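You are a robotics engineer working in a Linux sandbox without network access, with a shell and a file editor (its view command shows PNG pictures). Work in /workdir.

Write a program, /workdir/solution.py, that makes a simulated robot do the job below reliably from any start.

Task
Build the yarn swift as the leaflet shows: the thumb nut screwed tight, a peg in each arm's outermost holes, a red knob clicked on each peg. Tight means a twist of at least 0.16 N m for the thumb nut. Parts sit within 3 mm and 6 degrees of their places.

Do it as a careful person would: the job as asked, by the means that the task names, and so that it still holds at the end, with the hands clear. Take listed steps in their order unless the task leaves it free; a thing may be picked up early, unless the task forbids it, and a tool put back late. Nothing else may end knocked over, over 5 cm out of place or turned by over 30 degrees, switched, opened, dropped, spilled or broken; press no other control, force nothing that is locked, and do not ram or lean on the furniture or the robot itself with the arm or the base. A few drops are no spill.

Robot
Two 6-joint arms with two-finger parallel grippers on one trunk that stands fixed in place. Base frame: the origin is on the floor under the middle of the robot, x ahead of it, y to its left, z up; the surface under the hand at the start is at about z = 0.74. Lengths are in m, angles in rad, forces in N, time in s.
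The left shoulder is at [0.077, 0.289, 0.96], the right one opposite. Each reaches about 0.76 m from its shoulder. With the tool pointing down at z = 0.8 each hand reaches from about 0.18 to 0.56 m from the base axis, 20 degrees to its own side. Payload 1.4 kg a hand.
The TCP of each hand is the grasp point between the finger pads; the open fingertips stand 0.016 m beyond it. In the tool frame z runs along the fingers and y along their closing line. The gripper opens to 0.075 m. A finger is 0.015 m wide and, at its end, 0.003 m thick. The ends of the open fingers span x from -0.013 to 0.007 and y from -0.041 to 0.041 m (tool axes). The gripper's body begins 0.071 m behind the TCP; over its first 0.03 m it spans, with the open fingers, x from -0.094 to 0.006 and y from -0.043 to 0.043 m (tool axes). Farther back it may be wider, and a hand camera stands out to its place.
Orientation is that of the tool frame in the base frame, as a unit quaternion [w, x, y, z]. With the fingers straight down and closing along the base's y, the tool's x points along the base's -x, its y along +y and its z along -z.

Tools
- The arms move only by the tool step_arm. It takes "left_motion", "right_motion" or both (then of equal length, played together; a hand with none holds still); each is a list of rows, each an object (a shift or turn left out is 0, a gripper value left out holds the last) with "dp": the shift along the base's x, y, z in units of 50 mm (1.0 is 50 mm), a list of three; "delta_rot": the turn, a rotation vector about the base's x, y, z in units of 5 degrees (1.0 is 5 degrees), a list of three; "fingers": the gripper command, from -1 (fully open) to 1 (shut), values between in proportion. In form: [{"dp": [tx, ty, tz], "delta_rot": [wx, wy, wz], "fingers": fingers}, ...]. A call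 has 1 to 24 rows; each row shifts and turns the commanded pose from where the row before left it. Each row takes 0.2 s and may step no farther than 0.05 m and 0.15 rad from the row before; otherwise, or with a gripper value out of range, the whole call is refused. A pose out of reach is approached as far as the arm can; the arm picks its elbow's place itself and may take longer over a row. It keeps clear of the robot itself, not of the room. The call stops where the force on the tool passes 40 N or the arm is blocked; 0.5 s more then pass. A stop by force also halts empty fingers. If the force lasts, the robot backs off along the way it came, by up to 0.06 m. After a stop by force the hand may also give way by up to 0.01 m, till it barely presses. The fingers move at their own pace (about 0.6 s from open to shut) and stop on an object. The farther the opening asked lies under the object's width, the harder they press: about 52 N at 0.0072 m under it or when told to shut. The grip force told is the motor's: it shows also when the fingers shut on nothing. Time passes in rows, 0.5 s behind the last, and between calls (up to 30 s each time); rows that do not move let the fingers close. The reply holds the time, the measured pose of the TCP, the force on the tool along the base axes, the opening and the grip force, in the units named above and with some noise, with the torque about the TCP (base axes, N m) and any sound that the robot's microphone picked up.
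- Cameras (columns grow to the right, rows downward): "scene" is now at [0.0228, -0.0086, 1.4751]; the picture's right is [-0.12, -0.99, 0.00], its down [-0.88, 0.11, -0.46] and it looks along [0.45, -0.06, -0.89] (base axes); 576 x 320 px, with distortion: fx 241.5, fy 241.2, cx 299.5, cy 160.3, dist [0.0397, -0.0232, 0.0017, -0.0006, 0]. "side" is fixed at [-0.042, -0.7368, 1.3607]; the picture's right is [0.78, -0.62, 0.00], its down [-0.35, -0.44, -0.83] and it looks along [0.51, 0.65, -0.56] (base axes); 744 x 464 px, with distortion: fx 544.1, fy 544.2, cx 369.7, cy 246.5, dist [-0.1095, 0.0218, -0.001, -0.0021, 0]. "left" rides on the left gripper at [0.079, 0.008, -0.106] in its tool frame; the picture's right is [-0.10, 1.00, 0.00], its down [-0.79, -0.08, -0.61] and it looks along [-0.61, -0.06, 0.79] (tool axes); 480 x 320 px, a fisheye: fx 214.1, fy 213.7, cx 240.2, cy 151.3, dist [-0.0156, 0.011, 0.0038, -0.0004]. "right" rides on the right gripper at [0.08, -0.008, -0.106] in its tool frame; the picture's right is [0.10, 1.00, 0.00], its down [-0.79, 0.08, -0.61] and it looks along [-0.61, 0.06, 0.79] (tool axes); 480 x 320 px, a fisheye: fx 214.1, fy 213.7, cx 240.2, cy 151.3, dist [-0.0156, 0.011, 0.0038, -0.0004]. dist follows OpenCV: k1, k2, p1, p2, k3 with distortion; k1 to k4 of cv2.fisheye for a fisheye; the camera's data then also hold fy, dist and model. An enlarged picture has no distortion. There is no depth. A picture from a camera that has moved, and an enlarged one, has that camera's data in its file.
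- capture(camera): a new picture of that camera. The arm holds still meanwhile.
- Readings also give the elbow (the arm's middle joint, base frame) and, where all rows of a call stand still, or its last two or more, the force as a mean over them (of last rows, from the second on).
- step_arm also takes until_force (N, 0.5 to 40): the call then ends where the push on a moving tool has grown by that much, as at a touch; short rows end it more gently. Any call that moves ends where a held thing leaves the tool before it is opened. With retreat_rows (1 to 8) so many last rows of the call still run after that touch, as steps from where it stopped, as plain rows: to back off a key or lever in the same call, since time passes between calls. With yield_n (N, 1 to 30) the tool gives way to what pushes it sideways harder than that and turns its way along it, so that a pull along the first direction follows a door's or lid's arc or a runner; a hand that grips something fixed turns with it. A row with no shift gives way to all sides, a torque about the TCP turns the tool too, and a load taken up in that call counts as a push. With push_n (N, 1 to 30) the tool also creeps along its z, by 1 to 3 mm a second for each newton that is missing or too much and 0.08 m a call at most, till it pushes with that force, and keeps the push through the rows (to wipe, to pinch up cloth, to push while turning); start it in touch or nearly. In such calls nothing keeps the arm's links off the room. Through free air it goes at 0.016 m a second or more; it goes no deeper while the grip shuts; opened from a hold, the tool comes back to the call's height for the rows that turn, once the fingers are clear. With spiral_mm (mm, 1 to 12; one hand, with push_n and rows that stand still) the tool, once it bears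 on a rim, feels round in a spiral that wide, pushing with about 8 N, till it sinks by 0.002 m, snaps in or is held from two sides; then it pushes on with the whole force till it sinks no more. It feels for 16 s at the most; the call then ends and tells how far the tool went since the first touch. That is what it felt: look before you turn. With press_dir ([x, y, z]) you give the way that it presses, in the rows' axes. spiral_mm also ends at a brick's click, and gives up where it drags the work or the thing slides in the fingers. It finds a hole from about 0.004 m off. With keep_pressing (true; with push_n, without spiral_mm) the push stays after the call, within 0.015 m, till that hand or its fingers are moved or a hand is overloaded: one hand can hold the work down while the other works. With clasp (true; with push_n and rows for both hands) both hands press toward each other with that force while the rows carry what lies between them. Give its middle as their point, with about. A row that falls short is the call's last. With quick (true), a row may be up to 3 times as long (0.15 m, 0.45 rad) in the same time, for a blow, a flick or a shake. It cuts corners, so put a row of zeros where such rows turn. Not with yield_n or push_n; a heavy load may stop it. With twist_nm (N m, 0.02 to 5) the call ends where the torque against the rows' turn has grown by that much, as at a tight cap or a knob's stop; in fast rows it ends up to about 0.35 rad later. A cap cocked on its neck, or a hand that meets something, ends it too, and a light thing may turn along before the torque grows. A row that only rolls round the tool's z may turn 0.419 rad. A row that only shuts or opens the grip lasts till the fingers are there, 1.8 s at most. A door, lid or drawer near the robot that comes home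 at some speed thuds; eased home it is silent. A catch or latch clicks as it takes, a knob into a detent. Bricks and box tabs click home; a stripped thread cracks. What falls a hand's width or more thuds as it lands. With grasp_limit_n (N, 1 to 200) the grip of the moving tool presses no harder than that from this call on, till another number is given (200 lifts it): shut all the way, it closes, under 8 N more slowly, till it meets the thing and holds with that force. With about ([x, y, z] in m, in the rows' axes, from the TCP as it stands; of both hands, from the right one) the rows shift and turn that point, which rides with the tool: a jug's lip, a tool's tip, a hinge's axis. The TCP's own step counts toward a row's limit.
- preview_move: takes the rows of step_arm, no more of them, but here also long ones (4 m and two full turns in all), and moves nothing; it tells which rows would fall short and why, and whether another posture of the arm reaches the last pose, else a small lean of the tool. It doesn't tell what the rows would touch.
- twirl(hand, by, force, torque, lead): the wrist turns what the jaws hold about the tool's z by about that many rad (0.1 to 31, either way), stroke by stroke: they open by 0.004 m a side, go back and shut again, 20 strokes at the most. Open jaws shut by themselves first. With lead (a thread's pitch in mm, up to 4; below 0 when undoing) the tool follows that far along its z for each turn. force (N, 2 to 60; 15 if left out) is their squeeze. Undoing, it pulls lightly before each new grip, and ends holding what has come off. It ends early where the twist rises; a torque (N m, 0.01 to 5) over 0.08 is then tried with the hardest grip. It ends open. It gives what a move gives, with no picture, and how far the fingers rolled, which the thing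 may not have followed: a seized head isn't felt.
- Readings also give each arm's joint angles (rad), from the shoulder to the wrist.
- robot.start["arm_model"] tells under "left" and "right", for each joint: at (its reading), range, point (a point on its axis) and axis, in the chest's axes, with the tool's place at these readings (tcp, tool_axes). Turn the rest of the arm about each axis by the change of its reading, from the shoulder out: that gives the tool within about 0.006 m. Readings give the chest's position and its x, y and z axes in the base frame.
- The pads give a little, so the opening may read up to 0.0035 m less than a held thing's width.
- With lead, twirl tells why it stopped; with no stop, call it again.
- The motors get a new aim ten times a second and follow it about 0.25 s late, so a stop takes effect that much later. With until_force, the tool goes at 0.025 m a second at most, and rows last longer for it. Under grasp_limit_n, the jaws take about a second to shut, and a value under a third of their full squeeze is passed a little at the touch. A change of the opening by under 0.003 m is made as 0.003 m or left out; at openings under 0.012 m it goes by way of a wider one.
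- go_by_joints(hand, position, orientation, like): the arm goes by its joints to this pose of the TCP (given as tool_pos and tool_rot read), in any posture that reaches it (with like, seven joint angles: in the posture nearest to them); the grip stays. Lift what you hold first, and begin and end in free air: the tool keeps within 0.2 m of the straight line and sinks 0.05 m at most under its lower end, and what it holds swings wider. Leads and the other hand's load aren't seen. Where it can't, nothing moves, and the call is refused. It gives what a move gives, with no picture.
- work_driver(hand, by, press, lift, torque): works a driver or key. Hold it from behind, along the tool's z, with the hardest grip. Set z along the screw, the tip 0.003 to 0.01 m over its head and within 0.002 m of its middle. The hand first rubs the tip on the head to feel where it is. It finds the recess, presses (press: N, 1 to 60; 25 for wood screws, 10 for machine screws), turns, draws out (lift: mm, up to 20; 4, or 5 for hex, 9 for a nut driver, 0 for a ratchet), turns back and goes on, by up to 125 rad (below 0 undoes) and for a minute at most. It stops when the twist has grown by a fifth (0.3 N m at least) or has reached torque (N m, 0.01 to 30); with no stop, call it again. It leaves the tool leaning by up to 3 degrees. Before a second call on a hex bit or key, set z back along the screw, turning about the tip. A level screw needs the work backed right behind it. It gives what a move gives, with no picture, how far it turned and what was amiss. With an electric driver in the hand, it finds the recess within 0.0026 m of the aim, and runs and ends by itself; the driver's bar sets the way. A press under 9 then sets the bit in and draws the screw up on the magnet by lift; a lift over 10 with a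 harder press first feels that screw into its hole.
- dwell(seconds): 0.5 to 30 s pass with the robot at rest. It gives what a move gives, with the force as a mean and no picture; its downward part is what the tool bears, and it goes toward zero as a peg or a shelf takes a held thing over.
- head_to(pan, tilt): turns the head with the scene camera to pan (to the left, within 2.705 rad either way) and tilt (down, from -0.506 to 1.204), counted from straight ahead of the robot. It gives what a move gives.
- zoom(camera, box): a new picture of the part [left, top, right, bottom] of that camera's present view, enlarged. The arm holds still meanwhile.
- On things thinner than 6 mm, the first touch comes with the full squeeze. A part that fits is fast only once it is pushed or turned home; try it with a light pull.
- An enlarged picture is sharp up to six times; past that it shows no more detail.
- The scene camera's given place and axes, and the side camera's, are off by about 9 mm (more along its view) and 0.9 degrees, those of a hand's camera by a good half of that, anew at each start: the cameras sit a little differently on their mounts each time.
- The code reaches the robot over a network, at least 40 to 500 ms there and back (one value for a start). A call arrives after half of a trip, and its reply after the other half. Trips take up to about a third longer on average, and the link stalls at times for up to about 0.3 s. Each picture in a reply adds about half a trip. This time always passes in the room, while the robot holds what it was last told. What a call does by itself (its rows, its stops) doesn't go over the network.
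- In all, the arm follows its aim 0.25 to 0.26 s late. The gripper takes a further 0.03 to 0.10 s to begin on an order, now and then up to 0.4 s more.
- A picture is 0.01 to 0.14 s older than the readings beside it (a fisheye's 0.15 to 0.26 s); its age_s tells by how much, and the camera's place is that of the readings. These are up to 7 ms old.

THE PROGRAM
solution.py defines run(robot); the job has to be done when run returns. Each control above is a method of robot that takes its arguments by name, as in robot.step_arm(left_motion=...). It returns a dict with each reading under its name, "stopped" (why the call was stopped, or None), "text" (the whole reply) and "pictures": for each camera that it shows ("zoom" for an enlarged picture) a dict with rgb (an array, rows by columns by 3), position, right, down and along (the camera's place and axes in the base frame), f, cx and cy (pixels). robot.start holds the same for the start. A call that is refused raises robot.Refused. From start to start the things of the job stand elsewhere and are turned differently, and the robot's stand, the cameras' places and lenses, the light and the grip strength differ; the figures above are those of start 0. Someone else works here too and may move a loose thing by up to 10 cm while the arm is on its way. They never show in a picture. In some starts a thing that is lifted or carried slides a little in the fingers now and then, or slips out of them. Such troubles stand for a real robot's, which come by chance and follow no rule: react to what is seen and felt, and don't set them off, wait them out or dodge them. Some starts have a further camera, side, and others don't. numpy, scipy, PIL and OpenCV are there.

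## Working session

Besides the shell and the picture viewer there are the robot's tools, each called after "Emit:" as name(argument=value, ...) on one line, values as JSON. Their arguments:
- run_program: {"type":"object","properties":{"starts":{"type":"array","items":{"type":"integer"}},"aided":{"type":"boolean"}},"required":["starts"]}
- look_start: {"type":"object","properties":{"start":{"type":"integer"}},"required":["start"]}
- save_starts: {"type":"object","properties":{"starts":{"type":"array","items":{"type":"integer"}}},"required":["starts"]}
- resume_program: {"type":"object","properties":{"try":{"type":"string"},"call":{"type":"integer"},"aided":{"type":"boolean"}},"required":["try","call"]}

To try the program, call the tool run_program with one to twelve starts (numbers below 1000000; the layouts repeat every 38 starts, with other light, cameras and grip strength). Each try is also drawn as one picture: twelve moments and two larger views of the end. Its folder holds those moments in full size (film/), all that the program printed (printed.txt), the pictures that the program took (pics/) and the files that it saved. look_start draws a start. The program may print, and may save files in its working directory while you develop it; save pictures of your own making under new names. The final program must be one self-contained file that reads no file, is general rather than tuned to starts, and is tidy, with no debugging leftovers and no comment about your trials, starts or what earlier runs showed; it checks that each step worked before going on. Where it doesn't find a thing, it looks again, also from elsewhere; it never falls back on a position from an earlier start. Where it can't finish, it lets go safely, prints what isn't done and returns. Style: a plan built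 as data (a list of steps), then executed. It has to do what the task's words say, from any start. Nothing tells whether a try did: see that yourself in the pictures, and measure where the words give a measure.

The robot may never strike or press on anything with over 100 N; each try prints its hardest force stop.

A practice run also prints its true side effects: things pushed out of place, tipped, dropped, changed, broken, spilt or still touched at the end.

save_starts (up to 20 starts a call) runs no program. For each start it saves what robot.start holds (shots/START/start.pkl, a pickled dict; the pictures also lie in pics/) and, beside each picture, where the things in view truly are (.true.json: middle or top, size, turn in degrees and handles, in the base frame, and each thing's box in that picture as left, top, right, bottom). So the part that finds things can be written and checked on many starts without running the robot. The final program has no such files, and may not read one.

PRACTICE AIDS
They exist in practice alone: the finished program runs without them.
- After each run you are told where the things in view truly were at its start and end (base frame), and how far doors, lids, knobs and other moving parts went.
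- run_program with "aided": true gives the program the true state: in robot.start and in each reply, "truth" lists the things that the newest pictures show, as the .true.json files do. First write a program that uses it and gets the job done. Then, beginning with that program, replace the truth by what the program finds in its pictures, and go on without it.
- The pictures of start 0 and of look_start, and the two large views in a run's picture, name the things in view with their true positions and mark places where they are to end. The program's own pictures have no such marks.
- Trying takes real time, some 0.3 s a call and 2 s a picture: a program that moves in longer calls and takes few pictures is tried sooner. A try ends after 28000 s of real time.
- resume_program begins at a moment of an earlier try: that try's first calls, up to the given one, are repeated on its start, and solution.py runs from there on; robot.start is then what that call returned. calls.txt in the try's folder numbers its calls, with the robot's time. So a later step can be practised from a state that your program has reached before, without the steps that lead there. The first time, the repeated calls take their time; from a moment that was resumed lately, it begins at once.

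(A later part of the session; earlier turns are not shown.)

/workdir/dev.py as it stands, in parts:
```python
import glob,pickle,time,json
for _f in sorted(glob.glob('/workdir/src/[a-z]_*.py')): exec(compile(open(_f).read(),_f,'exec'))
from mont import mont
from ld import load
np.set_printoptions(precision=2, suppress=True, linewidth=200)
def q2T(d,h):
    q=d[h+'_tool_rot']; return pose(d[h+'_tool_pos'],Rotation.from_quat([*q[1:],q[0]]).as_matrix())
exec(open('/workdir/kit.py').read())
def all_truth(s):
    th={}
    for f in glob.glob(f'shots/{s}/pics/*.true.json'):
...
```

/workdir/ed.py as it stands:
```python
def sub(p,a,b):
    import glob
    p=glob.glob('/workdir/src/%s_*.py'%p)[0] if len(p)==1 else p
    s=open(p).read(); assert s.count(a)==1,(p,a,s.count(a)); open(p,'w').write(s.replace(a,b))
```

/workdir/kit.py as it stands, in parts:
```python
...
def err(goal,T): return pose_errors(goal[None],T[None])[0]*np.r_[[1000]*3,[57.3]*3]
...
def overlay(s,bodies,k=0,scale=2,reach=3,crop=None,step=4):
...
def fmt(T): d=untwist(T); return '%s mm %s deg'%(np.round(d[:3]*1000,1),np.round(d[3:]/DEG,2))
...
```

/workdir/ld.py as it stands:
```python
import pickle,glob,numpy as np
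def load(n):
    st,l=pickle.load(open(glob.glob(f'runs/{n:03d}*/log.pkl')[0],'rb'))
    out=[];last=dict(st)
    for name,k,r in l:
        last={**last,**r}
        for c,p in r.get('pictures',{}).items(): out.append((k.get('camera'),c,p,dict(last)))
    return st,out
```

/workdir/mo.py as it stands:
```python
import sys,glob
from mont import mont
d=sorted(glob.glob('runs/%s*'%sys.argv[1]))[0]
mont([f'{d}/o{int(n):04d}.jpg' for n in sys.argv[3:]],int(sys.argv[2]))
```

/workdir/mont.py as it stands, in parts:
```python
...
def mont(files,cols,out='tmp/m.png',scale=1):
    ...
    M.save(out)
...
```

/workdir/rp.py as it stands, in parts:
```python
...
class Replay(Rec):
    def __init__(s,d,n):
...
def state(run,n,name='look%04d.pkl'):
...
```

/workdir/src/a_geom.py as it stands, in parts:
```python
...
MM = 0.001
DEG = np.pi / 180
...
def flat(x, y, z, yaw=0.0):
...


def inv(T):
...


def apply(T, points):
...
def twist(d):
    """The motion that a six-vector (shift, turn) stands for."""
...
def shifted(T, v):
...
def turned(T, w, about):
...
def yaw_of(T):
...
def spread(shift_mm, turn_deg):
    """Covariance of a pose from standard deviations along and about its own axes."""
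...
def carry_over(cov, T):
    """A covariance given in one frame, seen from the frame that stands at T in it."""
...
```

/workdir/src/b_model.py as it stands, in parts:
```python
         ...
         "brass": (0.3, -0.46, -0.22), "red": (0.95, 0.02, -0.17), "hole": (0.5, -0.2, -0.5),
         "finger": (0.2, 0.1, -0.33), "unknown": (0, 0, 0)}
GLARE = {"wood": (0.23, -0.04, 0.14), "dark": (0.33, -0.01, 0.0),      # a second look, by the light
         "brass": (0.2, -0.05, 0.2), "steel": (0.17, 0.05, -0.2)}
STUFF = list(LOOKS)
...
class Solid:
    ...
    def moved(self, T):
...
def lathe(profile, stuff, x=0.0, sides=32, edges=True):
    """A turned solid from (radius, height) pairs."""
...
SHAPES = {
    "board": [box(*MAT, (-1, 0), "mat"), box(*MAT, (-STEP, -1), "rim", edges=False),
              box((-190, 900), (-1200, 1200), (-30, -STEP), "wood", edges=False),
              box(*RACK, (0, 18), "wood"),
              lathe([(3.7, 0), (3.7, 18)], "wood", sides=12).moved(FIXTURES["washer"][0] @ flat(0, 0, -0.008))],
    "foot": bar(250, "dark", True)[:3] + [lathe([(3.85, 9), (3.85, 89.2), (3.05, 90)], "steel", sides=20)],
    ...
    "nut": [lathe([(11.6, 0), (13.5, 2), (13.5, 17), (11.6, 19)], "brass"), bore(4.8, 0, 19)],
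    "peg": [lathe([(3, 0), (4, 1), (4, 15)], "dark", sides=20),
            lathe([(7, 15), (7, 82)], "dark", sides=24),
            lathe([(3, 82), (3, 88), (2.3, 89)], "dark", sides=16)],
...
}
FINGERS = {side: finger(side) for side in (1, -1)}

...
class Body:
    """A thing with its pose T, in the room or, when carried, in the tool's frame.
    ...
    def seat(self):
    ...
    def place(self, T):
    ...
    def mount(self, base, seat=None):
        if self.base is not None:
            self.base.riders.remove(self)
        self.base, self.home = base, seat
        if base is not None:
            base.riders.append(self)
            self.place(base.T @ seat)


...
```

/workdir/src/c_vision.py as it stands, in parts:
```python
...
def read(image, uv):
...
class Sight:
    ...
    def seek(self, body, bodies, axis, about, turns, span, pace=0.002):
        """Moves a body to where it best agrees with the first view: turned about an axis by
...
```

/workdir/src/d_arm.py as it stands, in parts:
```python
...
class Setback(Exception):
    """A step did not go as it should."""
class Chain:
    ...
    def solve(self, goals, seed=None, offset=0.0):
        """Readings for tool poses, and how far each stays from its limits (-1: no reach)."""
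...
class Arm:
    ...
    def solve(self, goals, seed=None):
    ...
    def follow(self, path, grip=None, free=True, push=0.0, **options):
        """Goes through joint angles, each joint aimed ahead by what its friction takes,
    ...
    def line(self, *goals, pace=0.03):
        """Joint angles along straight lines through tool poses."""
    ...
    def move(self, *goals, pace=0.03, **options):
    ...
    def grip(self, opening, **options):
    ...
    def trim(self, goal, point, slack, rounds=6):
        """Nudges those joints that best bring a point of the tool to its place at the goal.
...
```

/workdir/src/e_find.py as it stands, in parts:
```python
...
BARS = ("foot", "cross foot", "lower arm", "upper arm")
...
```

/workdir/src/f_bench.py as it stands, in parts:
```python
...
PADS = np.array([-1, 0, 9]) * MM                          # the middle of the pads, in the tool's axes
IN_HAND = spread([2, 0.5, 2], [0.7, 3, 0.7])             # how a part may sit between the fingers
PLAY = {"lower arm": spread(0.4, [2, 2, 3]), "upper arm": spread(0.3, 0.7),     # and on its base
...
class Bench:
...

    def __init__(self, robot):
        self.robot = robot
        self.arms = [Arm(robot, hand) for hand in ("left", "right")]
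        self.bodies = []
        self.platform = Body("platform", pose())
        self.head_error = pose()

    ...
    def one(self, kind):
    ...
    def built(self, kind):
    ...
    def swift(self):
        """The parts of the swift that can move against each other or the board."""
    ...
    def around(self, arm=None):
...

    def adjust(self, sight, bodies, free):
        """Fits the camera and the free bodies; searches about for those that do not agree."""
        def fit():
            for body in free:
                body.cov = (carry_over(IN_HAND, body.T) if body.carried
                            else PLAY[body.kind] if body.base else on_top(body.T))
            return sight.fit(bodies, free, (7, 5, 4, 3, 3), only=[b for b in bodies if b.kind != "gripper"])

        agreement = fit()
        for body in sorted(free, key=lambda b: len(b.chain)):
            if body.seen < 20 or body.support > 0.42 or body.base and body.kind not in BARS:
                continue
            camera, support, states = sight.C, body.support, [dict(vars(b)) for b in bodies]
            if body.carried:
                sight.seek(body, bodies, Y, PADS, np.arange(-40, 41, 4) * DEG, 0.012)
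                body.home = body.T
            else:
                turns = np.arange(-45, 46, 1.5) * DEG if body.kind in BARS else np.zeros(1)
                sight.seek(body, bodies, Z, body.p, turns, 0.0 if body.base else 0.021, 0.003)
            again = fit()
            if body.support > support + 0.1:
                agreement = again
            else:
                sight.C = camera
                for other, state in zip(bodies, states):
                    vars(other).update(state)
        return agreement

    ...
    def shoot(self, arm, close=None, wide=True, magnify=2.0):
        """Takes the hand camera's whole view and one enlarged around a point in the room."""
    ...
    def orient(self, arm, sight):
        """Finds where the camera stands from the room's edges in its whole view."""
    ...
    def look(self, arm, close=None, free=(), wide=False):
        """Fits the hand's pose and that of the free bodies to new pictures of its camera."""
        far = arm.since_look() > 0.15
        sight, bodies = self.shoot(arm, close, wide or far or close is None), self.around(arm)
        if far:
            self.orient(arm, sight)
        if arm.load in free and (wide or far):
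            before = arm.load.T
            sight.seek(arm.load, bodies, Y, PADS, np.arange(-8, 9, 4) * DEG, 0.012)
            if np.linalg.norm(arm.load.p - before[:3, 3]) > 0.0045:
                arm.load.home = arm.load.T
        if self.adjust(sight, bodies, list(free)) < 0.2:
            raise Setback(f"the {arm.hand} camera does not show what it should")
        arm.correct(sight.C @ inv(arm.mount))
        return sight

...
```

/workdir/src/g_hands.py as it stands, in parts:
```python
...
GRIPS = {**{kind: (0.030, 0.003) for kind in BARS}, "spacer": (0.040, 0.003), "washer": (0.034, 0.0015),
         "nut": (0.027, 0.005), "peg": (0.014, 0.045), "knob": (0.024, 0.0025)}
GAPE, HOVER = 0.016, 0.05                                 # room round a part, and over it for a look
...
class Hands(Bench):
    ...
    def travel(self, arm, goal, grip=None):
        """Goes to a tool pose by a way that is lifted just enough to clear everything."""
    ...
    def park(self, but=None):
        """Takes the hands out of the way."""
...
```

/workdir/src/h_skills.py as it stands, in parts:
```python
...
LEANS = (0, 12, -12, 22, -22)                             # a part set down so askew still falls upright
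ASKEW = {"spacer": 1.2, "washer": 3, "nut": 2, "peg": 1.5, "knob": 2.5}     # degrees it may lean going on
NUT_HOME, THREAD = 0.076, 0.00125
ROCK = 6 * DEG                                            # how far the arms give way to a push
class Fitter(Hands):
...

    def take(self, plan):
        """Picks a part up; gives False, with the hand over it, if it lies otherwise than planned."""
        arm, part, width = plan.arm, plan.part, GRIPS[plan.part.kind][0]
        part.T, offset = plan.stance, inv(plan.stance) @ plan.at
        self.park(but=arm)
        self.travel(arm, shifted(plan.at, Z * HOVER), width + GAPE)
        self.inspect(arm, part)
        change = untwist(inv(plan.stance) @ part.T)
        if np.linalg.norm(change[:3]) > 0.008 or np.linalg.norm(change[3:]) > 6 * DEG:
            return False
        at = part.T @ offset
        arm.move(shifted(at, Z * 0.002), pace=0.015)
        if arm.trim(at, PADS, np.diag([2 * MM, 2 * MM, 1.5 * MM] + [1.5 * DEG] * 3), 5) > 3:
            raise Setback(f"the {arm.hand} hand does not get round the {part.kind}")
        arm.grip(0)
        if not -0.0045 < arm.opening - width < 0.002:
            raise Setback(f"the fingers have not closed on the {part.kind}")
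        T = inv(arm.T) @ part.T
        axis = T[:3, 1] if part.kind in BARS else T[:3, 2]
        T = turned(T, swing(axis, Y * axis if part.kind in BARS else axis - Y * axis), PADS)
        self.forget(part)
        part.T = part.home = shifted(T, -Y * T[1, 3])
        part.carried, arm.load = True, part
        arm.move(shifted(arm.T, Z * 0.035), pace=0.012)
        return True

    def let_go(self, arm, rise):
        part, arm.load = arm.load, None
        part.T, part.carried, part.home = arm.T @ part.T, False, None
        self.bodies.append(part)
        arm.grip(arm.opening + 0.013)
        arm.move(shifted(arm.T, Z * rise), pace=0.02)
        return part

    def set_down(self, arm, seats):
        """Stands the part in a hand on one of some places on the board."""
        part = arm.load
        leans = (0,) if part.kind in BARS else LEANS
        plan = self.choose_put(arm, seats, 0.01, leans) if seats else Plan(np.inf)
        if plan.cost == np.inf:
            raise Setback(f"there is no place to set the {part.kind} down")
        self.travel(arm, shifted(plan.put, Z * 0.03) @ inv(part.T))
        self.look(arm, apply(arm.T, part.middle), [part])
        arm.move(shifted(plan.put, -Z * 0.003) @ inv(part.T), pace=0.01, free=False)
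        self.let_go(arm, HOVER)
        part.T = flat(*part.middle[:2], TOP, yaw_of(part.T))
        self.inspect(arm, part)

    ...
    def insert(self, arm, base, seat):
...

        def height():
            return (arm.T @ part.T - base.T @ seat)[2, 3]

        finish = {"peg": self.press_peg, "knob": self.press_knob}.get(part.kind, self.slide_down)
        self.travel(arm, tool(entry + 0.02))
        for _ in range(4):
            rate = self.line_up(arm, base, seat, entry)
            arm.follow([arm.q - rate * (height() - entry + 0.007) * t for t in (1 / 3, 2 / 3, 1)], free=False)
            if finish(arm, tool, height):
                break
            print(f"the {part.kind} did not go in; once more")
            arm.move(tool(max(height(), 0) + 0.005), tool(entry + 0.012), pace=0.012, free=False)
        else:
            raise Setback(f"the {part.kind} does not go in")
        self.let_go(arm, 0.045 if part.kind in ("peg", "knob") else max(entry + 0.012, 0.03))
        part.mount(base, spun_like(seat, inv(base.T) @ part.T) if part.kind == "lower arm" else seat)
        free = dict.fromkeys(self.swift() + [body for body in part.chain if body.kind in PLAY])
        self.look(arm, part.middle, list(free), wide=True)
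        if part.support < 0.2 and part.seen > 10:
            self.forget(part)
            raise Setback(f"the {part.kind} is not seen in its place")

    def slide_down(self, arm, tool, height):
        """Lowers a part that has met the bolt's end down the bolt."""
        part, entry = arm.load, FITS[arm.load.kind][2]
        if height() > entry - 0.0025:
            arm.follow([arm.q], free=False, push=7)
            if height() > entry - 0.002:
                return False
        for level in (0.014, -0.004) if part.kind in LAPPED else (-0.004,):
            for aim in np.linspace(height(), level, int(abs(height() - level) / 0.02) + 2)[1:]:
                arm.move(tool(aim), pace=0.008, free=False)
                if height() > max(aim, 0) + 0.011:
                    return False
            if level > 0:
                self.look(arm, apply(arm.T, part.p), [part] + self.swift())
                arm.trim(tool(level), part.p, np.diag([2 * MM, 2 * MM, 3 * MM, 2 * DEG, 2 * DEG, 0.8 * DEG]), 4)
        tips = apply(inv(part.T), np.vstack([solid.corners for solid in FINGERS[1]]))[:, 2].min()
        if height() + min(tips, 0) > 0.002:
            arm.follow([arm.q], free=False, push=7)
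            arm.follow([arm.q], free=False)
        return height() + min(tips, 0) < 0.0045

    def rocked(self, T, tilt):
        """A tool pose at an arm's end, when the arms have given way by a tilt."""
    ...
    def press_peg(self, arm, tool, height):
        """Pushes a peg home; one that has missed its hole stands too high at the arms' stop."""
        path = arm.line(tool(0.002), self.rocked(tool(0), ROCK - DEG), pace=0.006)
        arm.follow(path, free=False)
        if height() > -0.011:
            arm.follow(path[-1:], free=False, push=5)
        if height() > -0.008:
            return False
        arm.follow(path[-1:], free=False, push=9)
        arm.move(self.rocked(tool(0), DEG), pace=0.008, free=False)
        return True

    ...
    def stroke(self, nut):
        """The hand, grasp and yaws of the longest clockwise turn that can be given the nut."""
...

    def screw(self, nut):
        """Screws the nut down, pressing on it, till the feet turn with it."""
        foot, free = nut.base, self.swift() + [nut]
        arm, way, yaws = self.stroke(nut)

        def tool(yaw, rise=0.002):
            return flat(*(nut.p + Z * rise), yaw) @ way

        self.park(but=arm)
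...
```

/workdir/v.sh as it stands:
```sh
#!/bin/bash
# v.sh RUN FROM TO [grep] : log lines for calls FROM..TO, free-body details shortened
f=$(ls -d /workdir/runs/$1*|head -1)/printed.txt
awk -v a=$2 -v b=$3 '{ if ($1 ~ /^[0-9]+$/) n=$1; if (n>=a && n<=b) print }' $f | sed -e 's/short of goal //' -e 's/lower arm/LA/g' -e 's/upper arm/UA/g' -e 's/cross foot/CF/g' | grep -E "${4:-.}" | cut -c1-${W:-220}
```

```bash
cd /workdir && python3 - <<'E'
import pickle,glob,numpy as np
for r in ('020','021','022','025','031'):
    st,l=pickle.load(open(glob.glob(f'runs/{r}*/log.pkl')[0],'rb'))
    out=[]
    for i,(n,k,x) in enumerate(l):
        for t in x.get('truth',[]):
            if t['name']=='thumb nut': out.append((i,t['centre'][2],t['yaw'])); last=t
    print(r,out[-24:])
print(last)
E
python3 mo.py 031 1 338 375 451
```

```text
020 [(42, 0.84, 155.0), (43, 0.84, 155.0), (44, 0.84, 155.0), (45, 0.84, 156.0), (46, 0.84, 44.0), (47, 0.84, -69.0), (48, 0.84, -69.0), (49, 0.84, -69.0), (50, 0.84, -69.0), (51, 0.84, -69.0), (52, 0.84, -69.0), (53, 0.84, -69.0), (54, 0.84, -69.0), (55, 0.839, 179.0), (56, 0.839, 67.0), (57, 0.839, 67.0), (58, 0.839, 67.0), (59, 0.839, 67.0), (60, 0.839, 67.0), (61, 0.839, 67.0), (62, 0.839, 67.0), (63, 0.839, 67.0), (64, 0.839, -45.0), (65, 0.838, -158.0)]
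021 [(51, 0.836, 29.0), (52, 0.836, 29.0), (53, 0.836, 29.0), (54, 0.836, 29.0), (55, 0.836, 29.0), (56, 0.836, 29.0), (57, 0.836, 29.0), (58, 0.836, 29.0), (59, 0.836, 29.0), (60, 0.836, 15.0), (61, 0.836, 0.0), (62, 0.836, -14.0), (63, 0.836, -29.0), (64, 0.836, -44.0), (65, 0.836, -59.0), (66, 0.836, -74.0), (67, 0.836, -89.0), (68, 0.836, -104.0), (69, 0.836, -119.0), (70, 0.836, -134.0), (71, 0.836, -149.0), (72, 0.837, -164.0), (73, 0.836, -179.0), (74, 0.836, 166.0)]
022 [(0, 0.836, -110.0), (1, 0.836, -119.0), (2, 0.836, -127.0), (3, 0.836, -133.0), (4, 0.836, -142.0), (5, 0.836, -151.0), (6, 0.836, -160.0), (7, 0.836, -170.0), (8, 0.836, -179.0), (9, 0.836, 171.0), (10, 0.836, 162.0), (11, 0.836, 152.0), (12, 0.836, 142.0), (13, 0.836, 132.0), (14, 0.836, 122.0), (15, 0.836, 112.0), (16, 0.836, 103.0), (17, 0.836, 94.0), (18, 0.836, 84.0), (19, 0.836, 74.0), (20, 0.836, 65.0), (21, 0.836, 55.0), (22, 0.836, 45.0)]
025 [(22, 0.836, 168.0), (23, 0.836, 168.0), (24, 0.836, 168.0), (25, 0.836, 168.0), (26, 0.836, 168.0), (27, 0.836, 168.0), (28, 0.836, 168.0), (29, 0.836, 168.0), (30, 0.836, 168.0), (31, 0.836, 168.0), (32, 0.836, 168.0), (33, 0.836, 168.0), (34, 0.836, 168.0), (35, 0.836, 168.0), (36, 0.836, 168.0), (37, 0.836, 168.0), (38, 0.836, 168.0), (39, 0.836, 168.0), (40, 0.836, 168.0), (41, 0.836, 168.0), (42, 0.836, 168.0), (43, 0.836, 168.0), (44, 0.836, 168.0), (45, 0.836, 168.0)]
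031 [(354, 0.836, 27.0), (355, 0.836, 27.0), (356, 0.836, 27.0), (357, 0.836, 27.0), (358, 0.836, 27.0), (359, 0.836, 27.0), (360, 0.836, 27.0), (361, 0.836, 27.0), (362, 0.836, 27.0), (363, 0.836, 27.0), (364, 0.836, 27.0), (365, 0.836, 27.0), (366, 0.836, 27.0), (367, 0.836, 27.0), (368, 0.836, 27.0), (369, 0.836, 27.0), (370, 0.836, 27.0), (371, 0.836, 27.0), (372, 0.836, 27.0), (373, 0.836, 27.0), (374, 0.836, 27.0), (375, 0.836, 27.0), (376, 0.836, 27.0), (377, 0.836, 27.0)]
{'name': 'thumb nut', 'centre': [0.406, 0.013, 0.836], 'size': [0.028, 0.028, 0.019], 'yaw': 27.0, 'tilt': 0, 'foot_top_z': [0.826, 0.845]}
```

View /workdir/tmp/m.png

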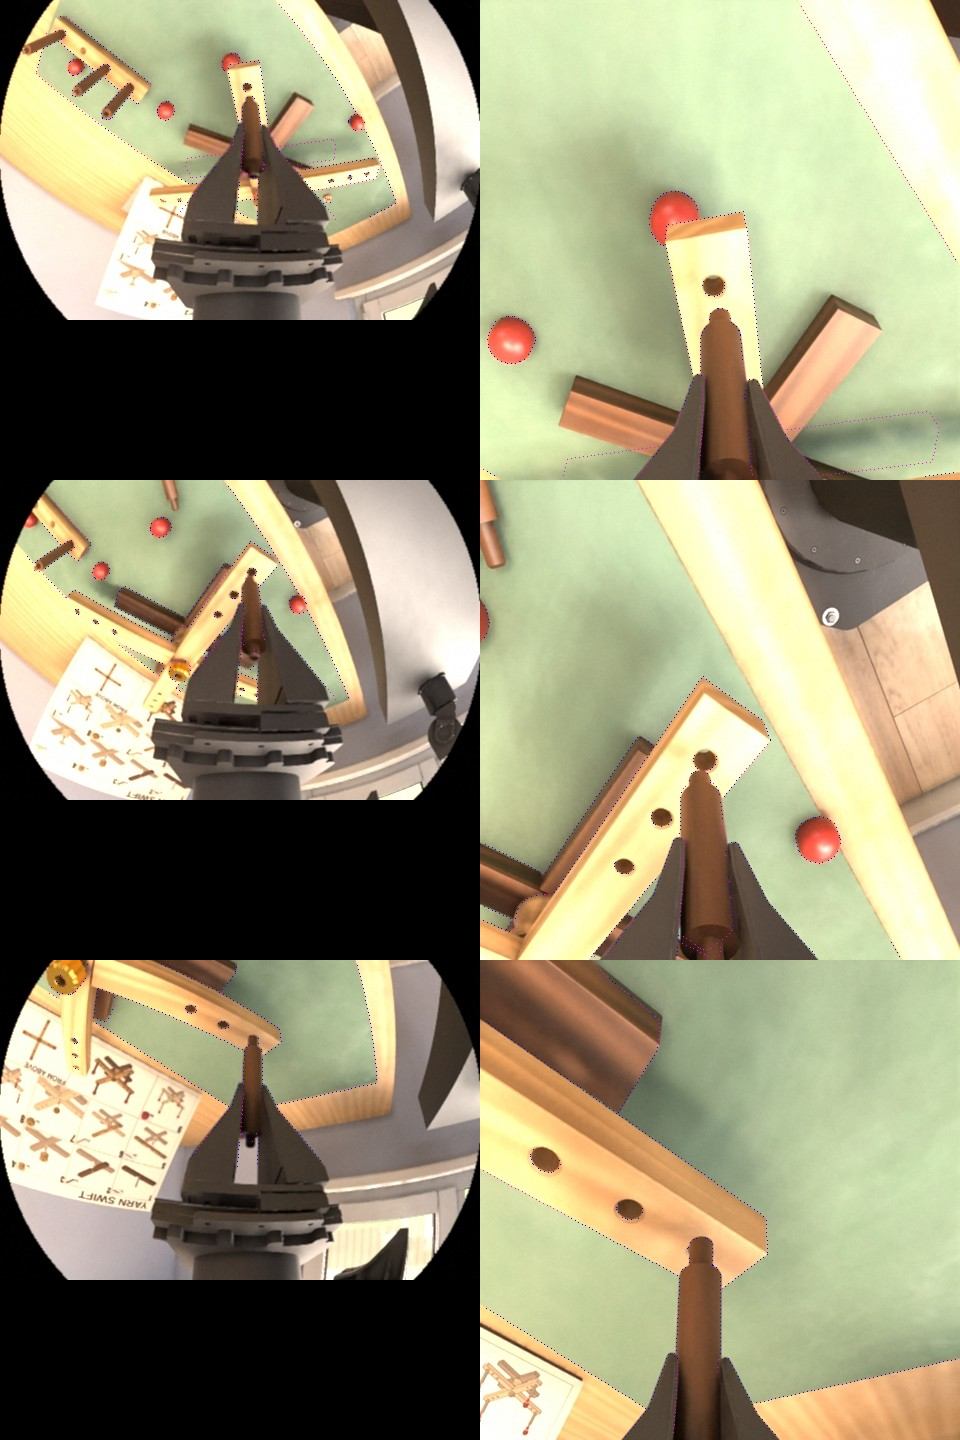

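```bash
cd /workdir && cat > slip.py <<'E'
exec(open('dev.py').read())
import sys
for d in sys.argv[1:]:
  for d in sorted(glob.glob('runs/%s*'%d)):
    st,l=pickle.load(open(d+'/log.pkl','rb')); held={}
    print(d)
    for i,(n,k,x) in enumerate(l):
        if 'left_opening' not in x: continue
        for h in('left','right'):
            T=q2T(x,h); ts=[t for t in x.get('truth',[]) if 'centre' in t and t['name'] in('cross foot','swift spacer','thrust washer','thumb nut','swift peg','peg knob','swift arm','swift foot')]
            if x[h+'_gripper_force']>15 and x[h+'_opening']>.006 and ts:
                t=min(ts,key=lambda t:np.linalg.norm(t['centre']-T[:3,3])) if h not in held else min([t for t in ts if t['name']==held[h][0]] or ts,key=lambda t:np.linalg.norm(t['centre']-T[:3,3]))
                p=apply(inv(T),t['centre'])*1000
                held.setdefault(h,(t['name'],i,[]))[2].append((p,t['tilt'],T[2,:3]))
            elif h in held:
                nm,i0,ps=held.pop(h); P=np.array([p[0] for p in ps]); j=np.flatnonzero(np.abs(np.diff(P,axis=0)).max(1)>1.6)
                if nm!='thumb nut' or len(j): print(' ',i0,h,nm,len(ps),'up in tool',np.round(ps[0][2],2),'start',np.round(P[0]),[(int(a)+1,np.round(P[a+1]-P[a]).astype(int).tolist(),ps[a+1][1]-ps[a][1]) for a in j])
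E
python3 slip.py 028 031
```

```text
runs/028_start15
  19 left cross foot 16 up in tool [-0.06  0.01 -1.  ] start [25.  7.  6.] [(1, [2, 0, 1], -1), (2, [6, 2, 5], -3), (3, [2, 0, -1], 3), (10, [1, -1, 2], 0), (11, [0, 1, -2], 0)]
  53 right swift spacer 13 up in tool [-0.38  0.07 -0.92] start [ 1. -6.  9.] [(2, [-2, 2, 4], -1)]
  80 left thrust washer 84 up in tool [-0.25 -0.07 -0.97] start [-1.  4. 12.] [(2, [0, 4, -1], 0), (3, [0, -2, 0], 1), (4, [0, 3, 1], 0), (21, [-1, -1, -2], 2), (22, [2, 1, 1], -2), (23, [-2, -1, -1], 0), (26, [1, -2, 1], 0), (30, [1, 0, 2], -1), (31, [-1, 0, -2], 0), (34, [1, -2, 2], 0), (35, [-2, 0, -2], 0), (36, [1, 0, 2], 0), (37, [0, 1, -2], 0), (40, [0, 2, -1], 0), (43, [1, -3, 1], 0), (44, [-2, 1, -1], 0), (75, [1, -1, 2], -1), (76, [-1, -1, -2], 0), (79, [1, -2, 2], 0), (82, [-1, -9, -4], 11)]
runs/031_start15
  7 left swift arm 8 up in tool [-0.2   0.02 -0.98] start [23.  6.  4.] [(2, [2, 3, 1], 0), (5, [-2, 0, -2], 0)]
  35 right swift arm 25 up in tool [-0.32  0.01 -0.95] start [28. -2.  2.] [(2, [-1, -1, 3], 1), (4, [0, -2, 1], 0), (10, [1, -1, 2], 1), (11, [-2, 0, -2], -2), (18, [0, -1, 2], 0), (23, [-2, 0, -1], 0)]
  82 left thumb nut 10 up in tool [ 0.03 -0.02 -1.  ] start [-3.  6. 13.] [(2, [5, 1, 0], 1), (8, [-1, 0, -2], 1), (9, [1, -1, 2], -1)]
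  107 left thumb nut 4 up in tool [ 0.06 -0.01 -1.  ] start [-3.  3. 18.] [(1, [2, 3, -6], 0), (2, [5, -2, 1], 0), (3, [-1, -1, 2], 0)]
  117 left thumb nut 4 up in tool [ 0.06 -0.01 -1.  ] start [-2.  3. 17.] [(1, [2, 5, -5], 0), (2, [5, -3, 0], 0)]
  126 left thumb nut 4 up in tool [ 0.05 -0.03 -1.  ] start [-2.  4. 18.] [(1, [1, 5, -5], 0), (2, [5, -4, 1], 0)]
  137 left thumb nut 4 up in tool [ 0.05 -0.03 -1.  ] start [-3.  2. 19.] [(1, [1, 7, -6], 0), (2, [6, -4, 2], 0)]
  146 left thumb nut 4 up in tool [ 0.05 -0.01 -1.  ] start [-3.  2. 18.] [(1, [3, 6, -7], 0), (2, [5, -4, 2], 0)]
  155 left thumb nut 4 up in tool [ 0.04 -0.01 -1.  ] start [-4.  2. 19.] [(1, [2, 6, -6], 0), (2, [5, -5, 1], 0)]
  164 left thumb nut 4 up in tool [ 0.05 -0.02 -1.  ] start [-4.  2. 18.] [(1, [2, 6, -5], 0), (2, [6, -5, 1], 0)]
  172 left thumb nut 4 up in tool [ 0.05 -0.01 -1.  ] start [-3.  3. 19.] [(1, [3, 6, -6], 0), (2, [6, -5, 1], 0)]
  180 left thumb nut 4 up in tool [ 0.05 -0.01 -1.  ] start [-4.  2. 20.] [(1, [2, 7, -7], 0), (2, [7, -5, 2], 0)]
  189 left thumb nut 3 up in tool [ 0.03 -0.01 -1.  ] start [-4.  2. 19.] [(1, [2, 6, -6], 0), (2, [0, 0, 2], 0)]
  197 left thumb nut 3 up in tool [ 0.04 -0.01 -1.  ] start [-4.  2. 20.] [(1, [0, 7, -5], 0), (2, [1, -2, 2], 0)]
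  204 left thumb nut 3 up in tool [ 0.05 -0.01 -1.  ] start [-4.  3. 20.] [(1, [3, 6, -7], 0), (2, [0, 0, 2], 0)]
  212 left thumb nut 3 up in tool [ 0.05 -0.01 -1.  ] start [-3.  3. 17.] [(1, [-1, 1, -5], 0), (2, [0, 1, 3], 0)]
  232 right swift peg 14 up in tool [-0.08  0.04 -1.  ] start [ 2. -1. 15.] [(2, [-1, -4, 0], -1)]
  269 right swift peg 12 up in tool [-0.08  0.04 -1.  ] start [ 1.  1. 14.] [(2, [-1, -6, 2], 0), (9, [0, 2, 0], 0)]
  293 right swift peg 16 up in tool [-0.2   0.04 -0.98] start [ 1. -3. 17.] [(1, [0, 0, 2], 0), (3, [0, 2, 1], 0), (15, [1, -2, 1], -3)]
  322 right swift peg 38 up in tool [-0.49  0.05 -0.87] start [ 7.  1. 16.] [(2, [-1, -1, 4], -1), (4, [0, -2, 0], 1), (19, [-1, -2, 0], 2), (21, [3, 3, 3], -4), (34, [0, -3, 0], 3), (37, [4, 3, 2], -3)]
```

```bash
cd /workdir && python3 - <<'E'
from ed import sub
sub('c','''                body.place(body.T @ twist(d[6 * k:6 * k + 6]))
''','''                body.place(body.T @ twist(d[6 * k:6 * k + 6]))
                body.swell = d[k - 1 - len(movers)]
''')
E
cat > t13.py <<'E'
exec(open('rp.py').read())
for n in (331,368,392,421):
    b,(arm,close,free,wide)=state('031',n); s=b.look(arm,close,free,wide); print(n,'rack swell %.2f'%(free[0].swell*1000))
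ims=[]
for n in (338,375,399,428):
    b,(arm,close,free,wide)=state('031',n); part=arm.load; T0=part.T
    s=b.shoot(arm,close,True); bodies=b.around(arm); b.orient(arm,s)
    for cov in (spread([.5,.5,.5],[.7,1,.7]),IN_HAND):
        part.T=T0; part.cov=carry_over(cov,part.T); s.fit(bodies,[part],(7,5,4,3,3),only=[part],camera=False)
        print(n,fmt(T0@inv(T0)) and np.round(err(part.T,T0),1),'swell %.2f sup %.2f'%(part.swell*1000,part.support))
    ims.append(overlay(s,bodies,1,3,crop=(180,220,300,480)))
mont(ims,4)
E
python3 t13.py
```

```text
331 rack swell -0.14
368 rack swell -0.13
392 rack swell -0.22
421 rack swell -0.23
338 [ 0.5  0.2  0.1 -0.6  0.5  0.1] swell -0.24 sup 0.73
338 [-0.1  0.3  1.5 -0.6  0.3  0.1] swell -0.24 sup 0.79
375 [ 0.7  0.1  0.1 -0.4  0.6  0. ] swell -0.22 sup 0.73
375 [ 0.8  0.1  0.4 -0.3  1.4  0. ] swell -0.21 sup 0.78
399 [-0.4  0.5  0.2 -0.3 -0.4  0.1] swell -0.15 sup 0.70
399 [-0.8  0.6  0.8 -0.4 -0.9  0.1] swell -0.13 sup 0.71
428 [-0.4  0.4  0.2 -0.3 -0.3  0.2] swell -0.15 sup 0.80
428 [-0.6  0.4  0.7 -0.3 -0.4  0.2] swell -0.13 sup 0.79
```

View /workdir/tmp/m.png

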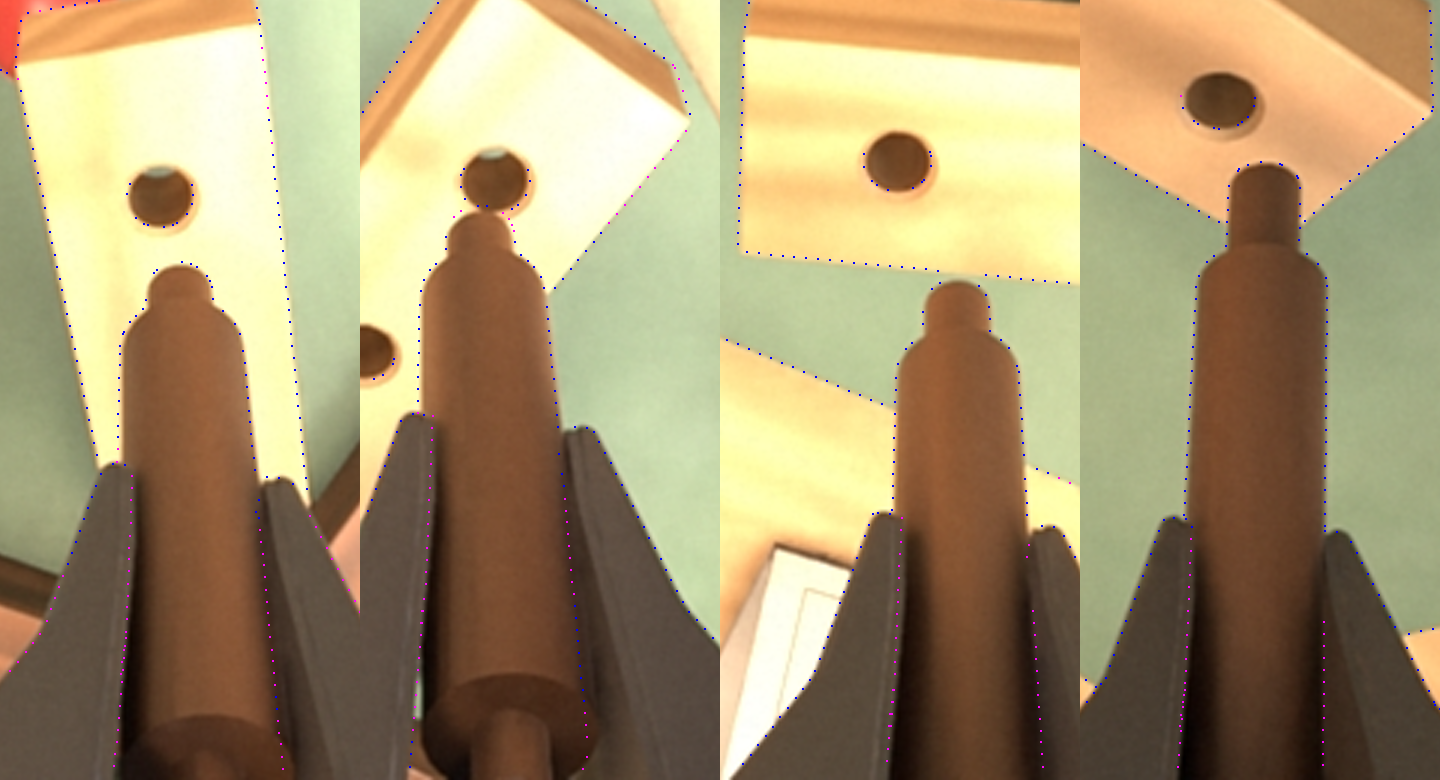

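```bash
cd /workdir
python3 - <<'E'
from ed import sub
# model
sub('b','''"finger": (0.2, 0.1, -0.33), "unknown": (0, 0, 0)}''','''"finger": (0.2, 0.1, -0.33), "shade": (0.45, -0.05, -0.32), "unknown": (0, 0, 0)}''')
sub('b','''"brass": (0.2, -0.05, 0.2), "steel": (0.17, 0.05, -0.2)}''','''"brass": (0.2, -0.05, 0.2), "steel": (0.17, 0.05, -0.2), "shade": (0.33, -0.01, -0.2)}''')
sub('b','''    "peg": [lathe([(3, 0), (4, 1), (4, 15)], "dark", sides=20),
            lathe([(7, 15), (7, 82)], "dark", sides=24),''','''    "peg": [lathe([(2.85, 0), (3.85, 1), (3.85, 15)], "dark", sides=20),
            lathe([(6.85, 15), (6.85, 82)], "dark", sides=24),''')
sub('b','''FINGERS = {''','''SHADED = {"peg": [lathe([(6.8, 81.8), (6.8, 82.1)], "shade", sides=24)]}      # while under the hand
FINGERS = {''')
sub('b','''            self.base.riders.remove(self)
        self.base, self.home = base, seat
        if base is not None:
            base.riders.append(self)
''','''            self.base.riders = [rider for rider in self.base.riders if rider is not self]
        self.base, self.home = base, seat
        if base is not None:
            base.riders = base.riders + [self]
''')
sub('c','''                body.swell = d[k - 1 - len(movers)]
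''','')
sub('f','''IN_HAND = spread([2, 0.5, 2], [0.7, 3, 0.7]) ''','''IN_HAND = spread([1.5, 0.5, 3], [0.7, 3, 0.7]) ''')
sub('f','''        agreement = fit()
        for body in sorted(free, key=lambda b: len(b.chain)):
            if body.seen < 20 or body.support > 0.42 or body.base and body.kind not in BARS:
                continue
            camera, support, states = sight.C, body.support, [dict(vars(b)) for b in bodies]
            if body.carried:
                sight.seek(body, bodies, Y, PADS, np.arange(-40, 41, 4) * DEG, 0.012)
                body.home = body.T
            else:
                turns = np.arange(-45, 46, 1.5) * DEG if body.kind in BARS else np.zeros(1)
                sight.seek(body, bodies, Z, body.p, turns, 0.0 if body.base else 0.021, 0.003)
            again = fit()
            if body.support > support + 0.1:
                agreement = again
''','''        agreement, swift = fit(), self.swift()
        for body in sorted(free, key=lambda b: b not in swift[1:]):
            group = [b for b in body.family if body in swift[1:] or not set(b.chain) & set(swift[1:])]
            support = sum(b.support * b.seen for b in group) / max(sum(b.seen for b in group), 1)
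            if sum(b.seen for b in group) < 20 or support > 0.5 or body.base and body not in swift[:2]:
                continue
            camera, states = sight.C, [dict(vars(b)) for b in bodies]
            self.seek(sight, bodies, body)
            again = fit()
            if sum((b.support - support - 0.1) * b.seen for b in group) > 0:
                agreement = again
''')
sub('f','''    def adjust(self, sight, bodies, free):''','''    def seek(self, sight, bodies, body, span=0.021):
        """Searches about for a body that has moved. Feet and arms share the bolt but turn apart."""
        if body.carried:
            return sight.seek(body, bodies, Y, PADS, np.arange(-40, 41, 4) * DEG, 0.014)
        rotors = self.built("lower arm") if body in self.swift() else []
        for rotor in rotors:
            rotor.mount(None)
        turns = np.arange(-45, 46, 1.5) * DEG if body.kind in BARS else np.zeros(1)
        sight.seek(body, bodies, Z, body.p, turns, span, span / 7)
        for rotor in rotors:
            foot = self.one("foot")
            foot.place(shifted(foot.T, (body.p - foot.p) * [1, 1, 0]))
            rotor.mount(foot, flat(0, 0, rotor.p[2] - foot.p[2], yaw_of(rotor.T) - yaw_of(foot.T)))

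    def adjust(self, sight, bodies, free):''')
sub('f','''            before = arm.load.T
            sight.seek(arm.load, bodies, Y, PADS, np.arange(-8, 9, 4) * DEG, 0.012)
            if np.linalg.norm(arm.load.p - before[:3, 3]) > 0.0045:
                arm.load.home = arm.load.T
''','''            sight.seek(arm.load, bodies, Y, PADS, np.arange(-8, 9, 4) * DEG, 0.012)
''')
sub('f','''                body.cov = (carry_over(IN_HAND, body.T) if body.carried
''','''                body.cov = (carry_over(IN_HAND, body.T) + spread([0, 0, 2], 0) if body.carried
''')
sub('h','''        part.carried, arm.load = True, part
''','''        part.carried, part.solids, arm.load = True, part.solids + SHADED.get(part.kind, []), part
''')
sub('h','''        part.T, part.carried, part.home = arm.T @ part.T, False, None
        self.bodies.append(part)
''','''        part = Body(part.kind, arm.T @ part.T)
        self.bodies.append(part)
''')
sub('h','''        self.let_go(arm, HOVER)
''','''        part = self.let_go(arm, HOVER)
''')
sub('h','''        self.let_go(arm, 0.045 if''','''        part = self.let_go(arm, 0.045 if''')
sub('h','''            arm.follow([arm.q - rate * (height() - entry + 0.007) * t for t in (1 / 3, 2 / 3, 1)], free=False)
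''','''            path = [arm.q - rate * (height() - entry + 0.007) * t for t in (1 / 3, 2 / 3, 1)]
            arm.follow(path, free=False)
            if height() > entry - 0.003:
                arm.follow(path[-1:], free=False, push=4)
''')
sub('h','''        if height() > entry - 0.0025:
            arm.follow([arm.q], free=False, push=7)
            if height() > entry - 0.002:
                return False
''','''        if height() > entry - 0.002:
            return False
''')
sub('h','''            arm.follow([arm.q], free=False, push=7)
            arm.follow([arm.q], free=False)
        return''','''            arm.move(tool(-0.004), free=False, push=5)
            arm.follow([arm.q], free=False)
        return''')
sub('h','''        path = arm.line(tool(0.002), self.rocked(tool(0), ROCK - DEG), pace=0.006)
        arm.follow(path, free=False)
        if height() > -0.011:
            arm.follow(path[-1:], free=False, push=5)
        if height() > -0.008:
            return False
''','''        path = arm.line(tool(0.002), self.rocked(tool(0), ROCK), pace=0.006)
        arm.follow(path, free=False)
        if height() > -0.013:
            arm.follow(path[-1:], free=False, push=4)
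        if height() > -0.0115:
            return False
''')
sub('h','"peg": 1.5, "knob": 2.5}','"peg": 2, "knob": 2.5}')
sub('h','NUT_HOME, THREAD = 0.076, 0.00125','''NUT_HOME, THREAD = 0.077, 0.00125
SNUG, TIGHT, FIRM = 0.13, 0.19, 0.27                      # N m on the nut, beyond the wrist's friction''')
s=open('src/h_skills.py').read()
i=s.index('    def screw(self, nut):')
s=s[:i]+'''    def wind(self, arm, path):
        """One stroke on the gripped nut. Once it is snug, it is pressed hard, so that the feet
        hold on the board, and turned on. Gives the steps made and the twist then reached."""
        done, twists = 0, []
        while done < len(path) - 1 and len(twists) < 5 and max(twists, default=0) < FIRM:
            steps = 2 if twists else 4 if self.wound > 4.4 or not self.idle else 16
            arm.follow(path[done + 1:done + 1 + steps], free=False, push=17 if twists else 9)
            done = min(done + steps, len(path) - 1)
            twist = arm.twist - np.median(self.idle or [min(arm.twist, 0.25)])
            if twists or twist > SNUG:
                twists.append(twist)
            else:
                self.idle.append(arm.twist)
            if twists and self.wound < 3.5:
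                raise Setback("the nut binds before it is down")
        return done, max(twists[1:] + [twist for twist in twists if twist > FIRM], default=0)

    def screw(self, nut):
        """Screws the nut down, stroke by stroke, till it is tight."""
        foot, free = nut.base, self.swift() + [nut]
        arm, way, yaws = self.stroke(nut)

        def tool(yaw, rise=0.002):
            return flat(*(nut.p + Z * rise), yaw) @ way

        self.park(but=arm)
        self.travel(arm, tool(yaws[0], 0.025), 0.055)
        self.look(arm, nut.middle, free, wide=True)
        arm.move(tool(yaws[0]), pace=0.012)
        self.look(arm, nut.middle, free)
        for _ in range(int(10 * 2 * np.pi / np.ptp(yaws))):
            arm.trim(tool(yaws[0]), PADS, np.diag([1.5 * MM] * 3 + [1.5 * DEG] * 2 + [8 * DEG]), 3)
            arm.grip(0)
            if abs(arm.opening - GRIPS["nut"][0]) > 0.003:
                raise Setback("the fingers have not closed on the nut")
            done, twist = self.wind(arm, arm.solve([tool(yaw) for yaw in yaws])[0])
            arm.follow([arm.q], free=False)
            arm.grip(0.055)
            turns = (yaws[0] - yaws[done]) / (2 * np.pi)
            self.wound += turns
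            nut.mount(foot, flat(0, 0, max(NUT_HOME, nut.seat[2, 3] - THREAD * turns)))
            arm.follow(arm.solve([tool(yaw, 0.004) for yaw in yaws[done::-1]])[0])
            self.look(arm, nut.middle, free, wide=self.wound > 4.4)
            if twist > TIGHT and nut.seat[2, 3] < NUT_HOME + 0.004:
                arm.move(tool(yaws[0], 0.025), pace=0.015)
                return
        raise Setback("the nut does not come tight")
'''
open('src/h_skills.py','w').write(s)
sub('h','''    def take(self, plan):''','''    def __init__(self, robot):
        super().__init__(robot)
        self.wound, self.idle = 0.0, []                   # the nut's turns, and the twists that they took

    def take(self, plan):''')
E
cat > t13.py <<'E'
exec(open('rp.py').read())
ims=[]
for n in (338,375,399,428):
  for slide,rot in ((0,0),(6,0),(0,5),(5,-5),(10,4)):
    b,(arm,close,free,wide)=state('031',n); part=arm.load; T0=part.T; part.solids=SHAPES['peg']+SHADED['peg']
    part.T=part.home=turned(shifted(T0,-Z*slide*MM),Y*rot*DEG,PADS)
    s=b.look(arm,close,free,wide); e=err(arm.T@part.T,arm.T@T0)
    print(n,slide,rot,np.round(e,1),'sup %.2f/%d'%(part.support,part.seen),'foot %.0f %.2f'%(yaw_of(free[1].T)/DEG,free[1].support))
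  ims.append(overlay(s,b.around(arm),1,2,crop=(180,220,300,480)))
mont(ims,4)
E
python3 t13.py
```

```text
338 0 0 [ 0.2  0.5 -2.1  0.3  0.4 -0.1] sup 0.72/122 foot 111 0.94
338 6 0 [-3.1 -3.4  7.4 -3.3  3.7 -0. ] sup 0.68/116 foot 111 0.94
338 0 5 [ 0.5  0.9 -3.1  0.1  0.7 -0.1] sup 0.69/118 foot 111 0.94
338 5 -5 [-0.4 -0.2 -0.1  0.7 -0.1 -0. ] sup 0.70/124 foot 111 0.94
338 10 4 [-3.1 -3.4  7.4 -3.5  3.9 -0. ] sup 0.72/113 foot 111 0.94
375 0 0 [-0.   0.1 -0.9  0.4 -0.3 -0. ] sup 0.75/126 foot 110 0.93
375 6 0 [-0.2 -0.2 -0.   0.6 -0.5 -0. ] sup 0.76/132 foot 110 0.94
375 0 5 [ 0.1  0.5 -1.9  0.  -0.1  0. ] sup 0.73/124 foot 110 0.94
375 5 -5 [-0.4 -0.6  0.7  0.8 -0.6 -0. ] sup 0.73/131 foot 110 0.93
375 10 4 [-0.3 -0.4  0.3  0.6 -0.5 -0. ] sup 0.73/131 foot 110 0.93
399 0 0 [ 0.9  0.9 -0.9  0.7 -0.7  0. ] sup 0.65/102 foot 111 0.80
399 6 0 [ 0.1  0.4  0.6  0.9 -1.3  0. ] sup 0.65/106 foot 111 0.78
399 0 5 [ 1.   1.1 -1.4  0.5 -0.3 -0. ] sup 0.64/101 foot 111 0.81
399 5 -5 [-0.1  0.3  1.   1.  -1.5  0. ] sup 0.64/105 foot 111 0.78
399 10 4 [ 0.1  0.5  0.3  0.8 -1.  -0. ] sup 0.66/105 foot 111 0.81
428 0 0 [ 0.2  0.9 -0.3  0.5  0.   0. ] sup 0.75/136 foot 111 0.94
428 6 0 [-0.1  0.3  0.3  0.9 -0.2 -0. ] sup 0.72/142 foot 111 0.94
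428 0 5 [ 0.3  1.1 -0.6 -0.5  0.7  0. ] sup 0.77/131 foot 111 0.97
428 5 -5 [-0.2  0.2  0.6  1.7 -0.8  0. ] sup 0.73/142 foot 111 0.94
428 10 4 [-0.6 -0.5  1.2  0.5 -0.  -0. ] sup 0.69/140 foot 111 0.94
```

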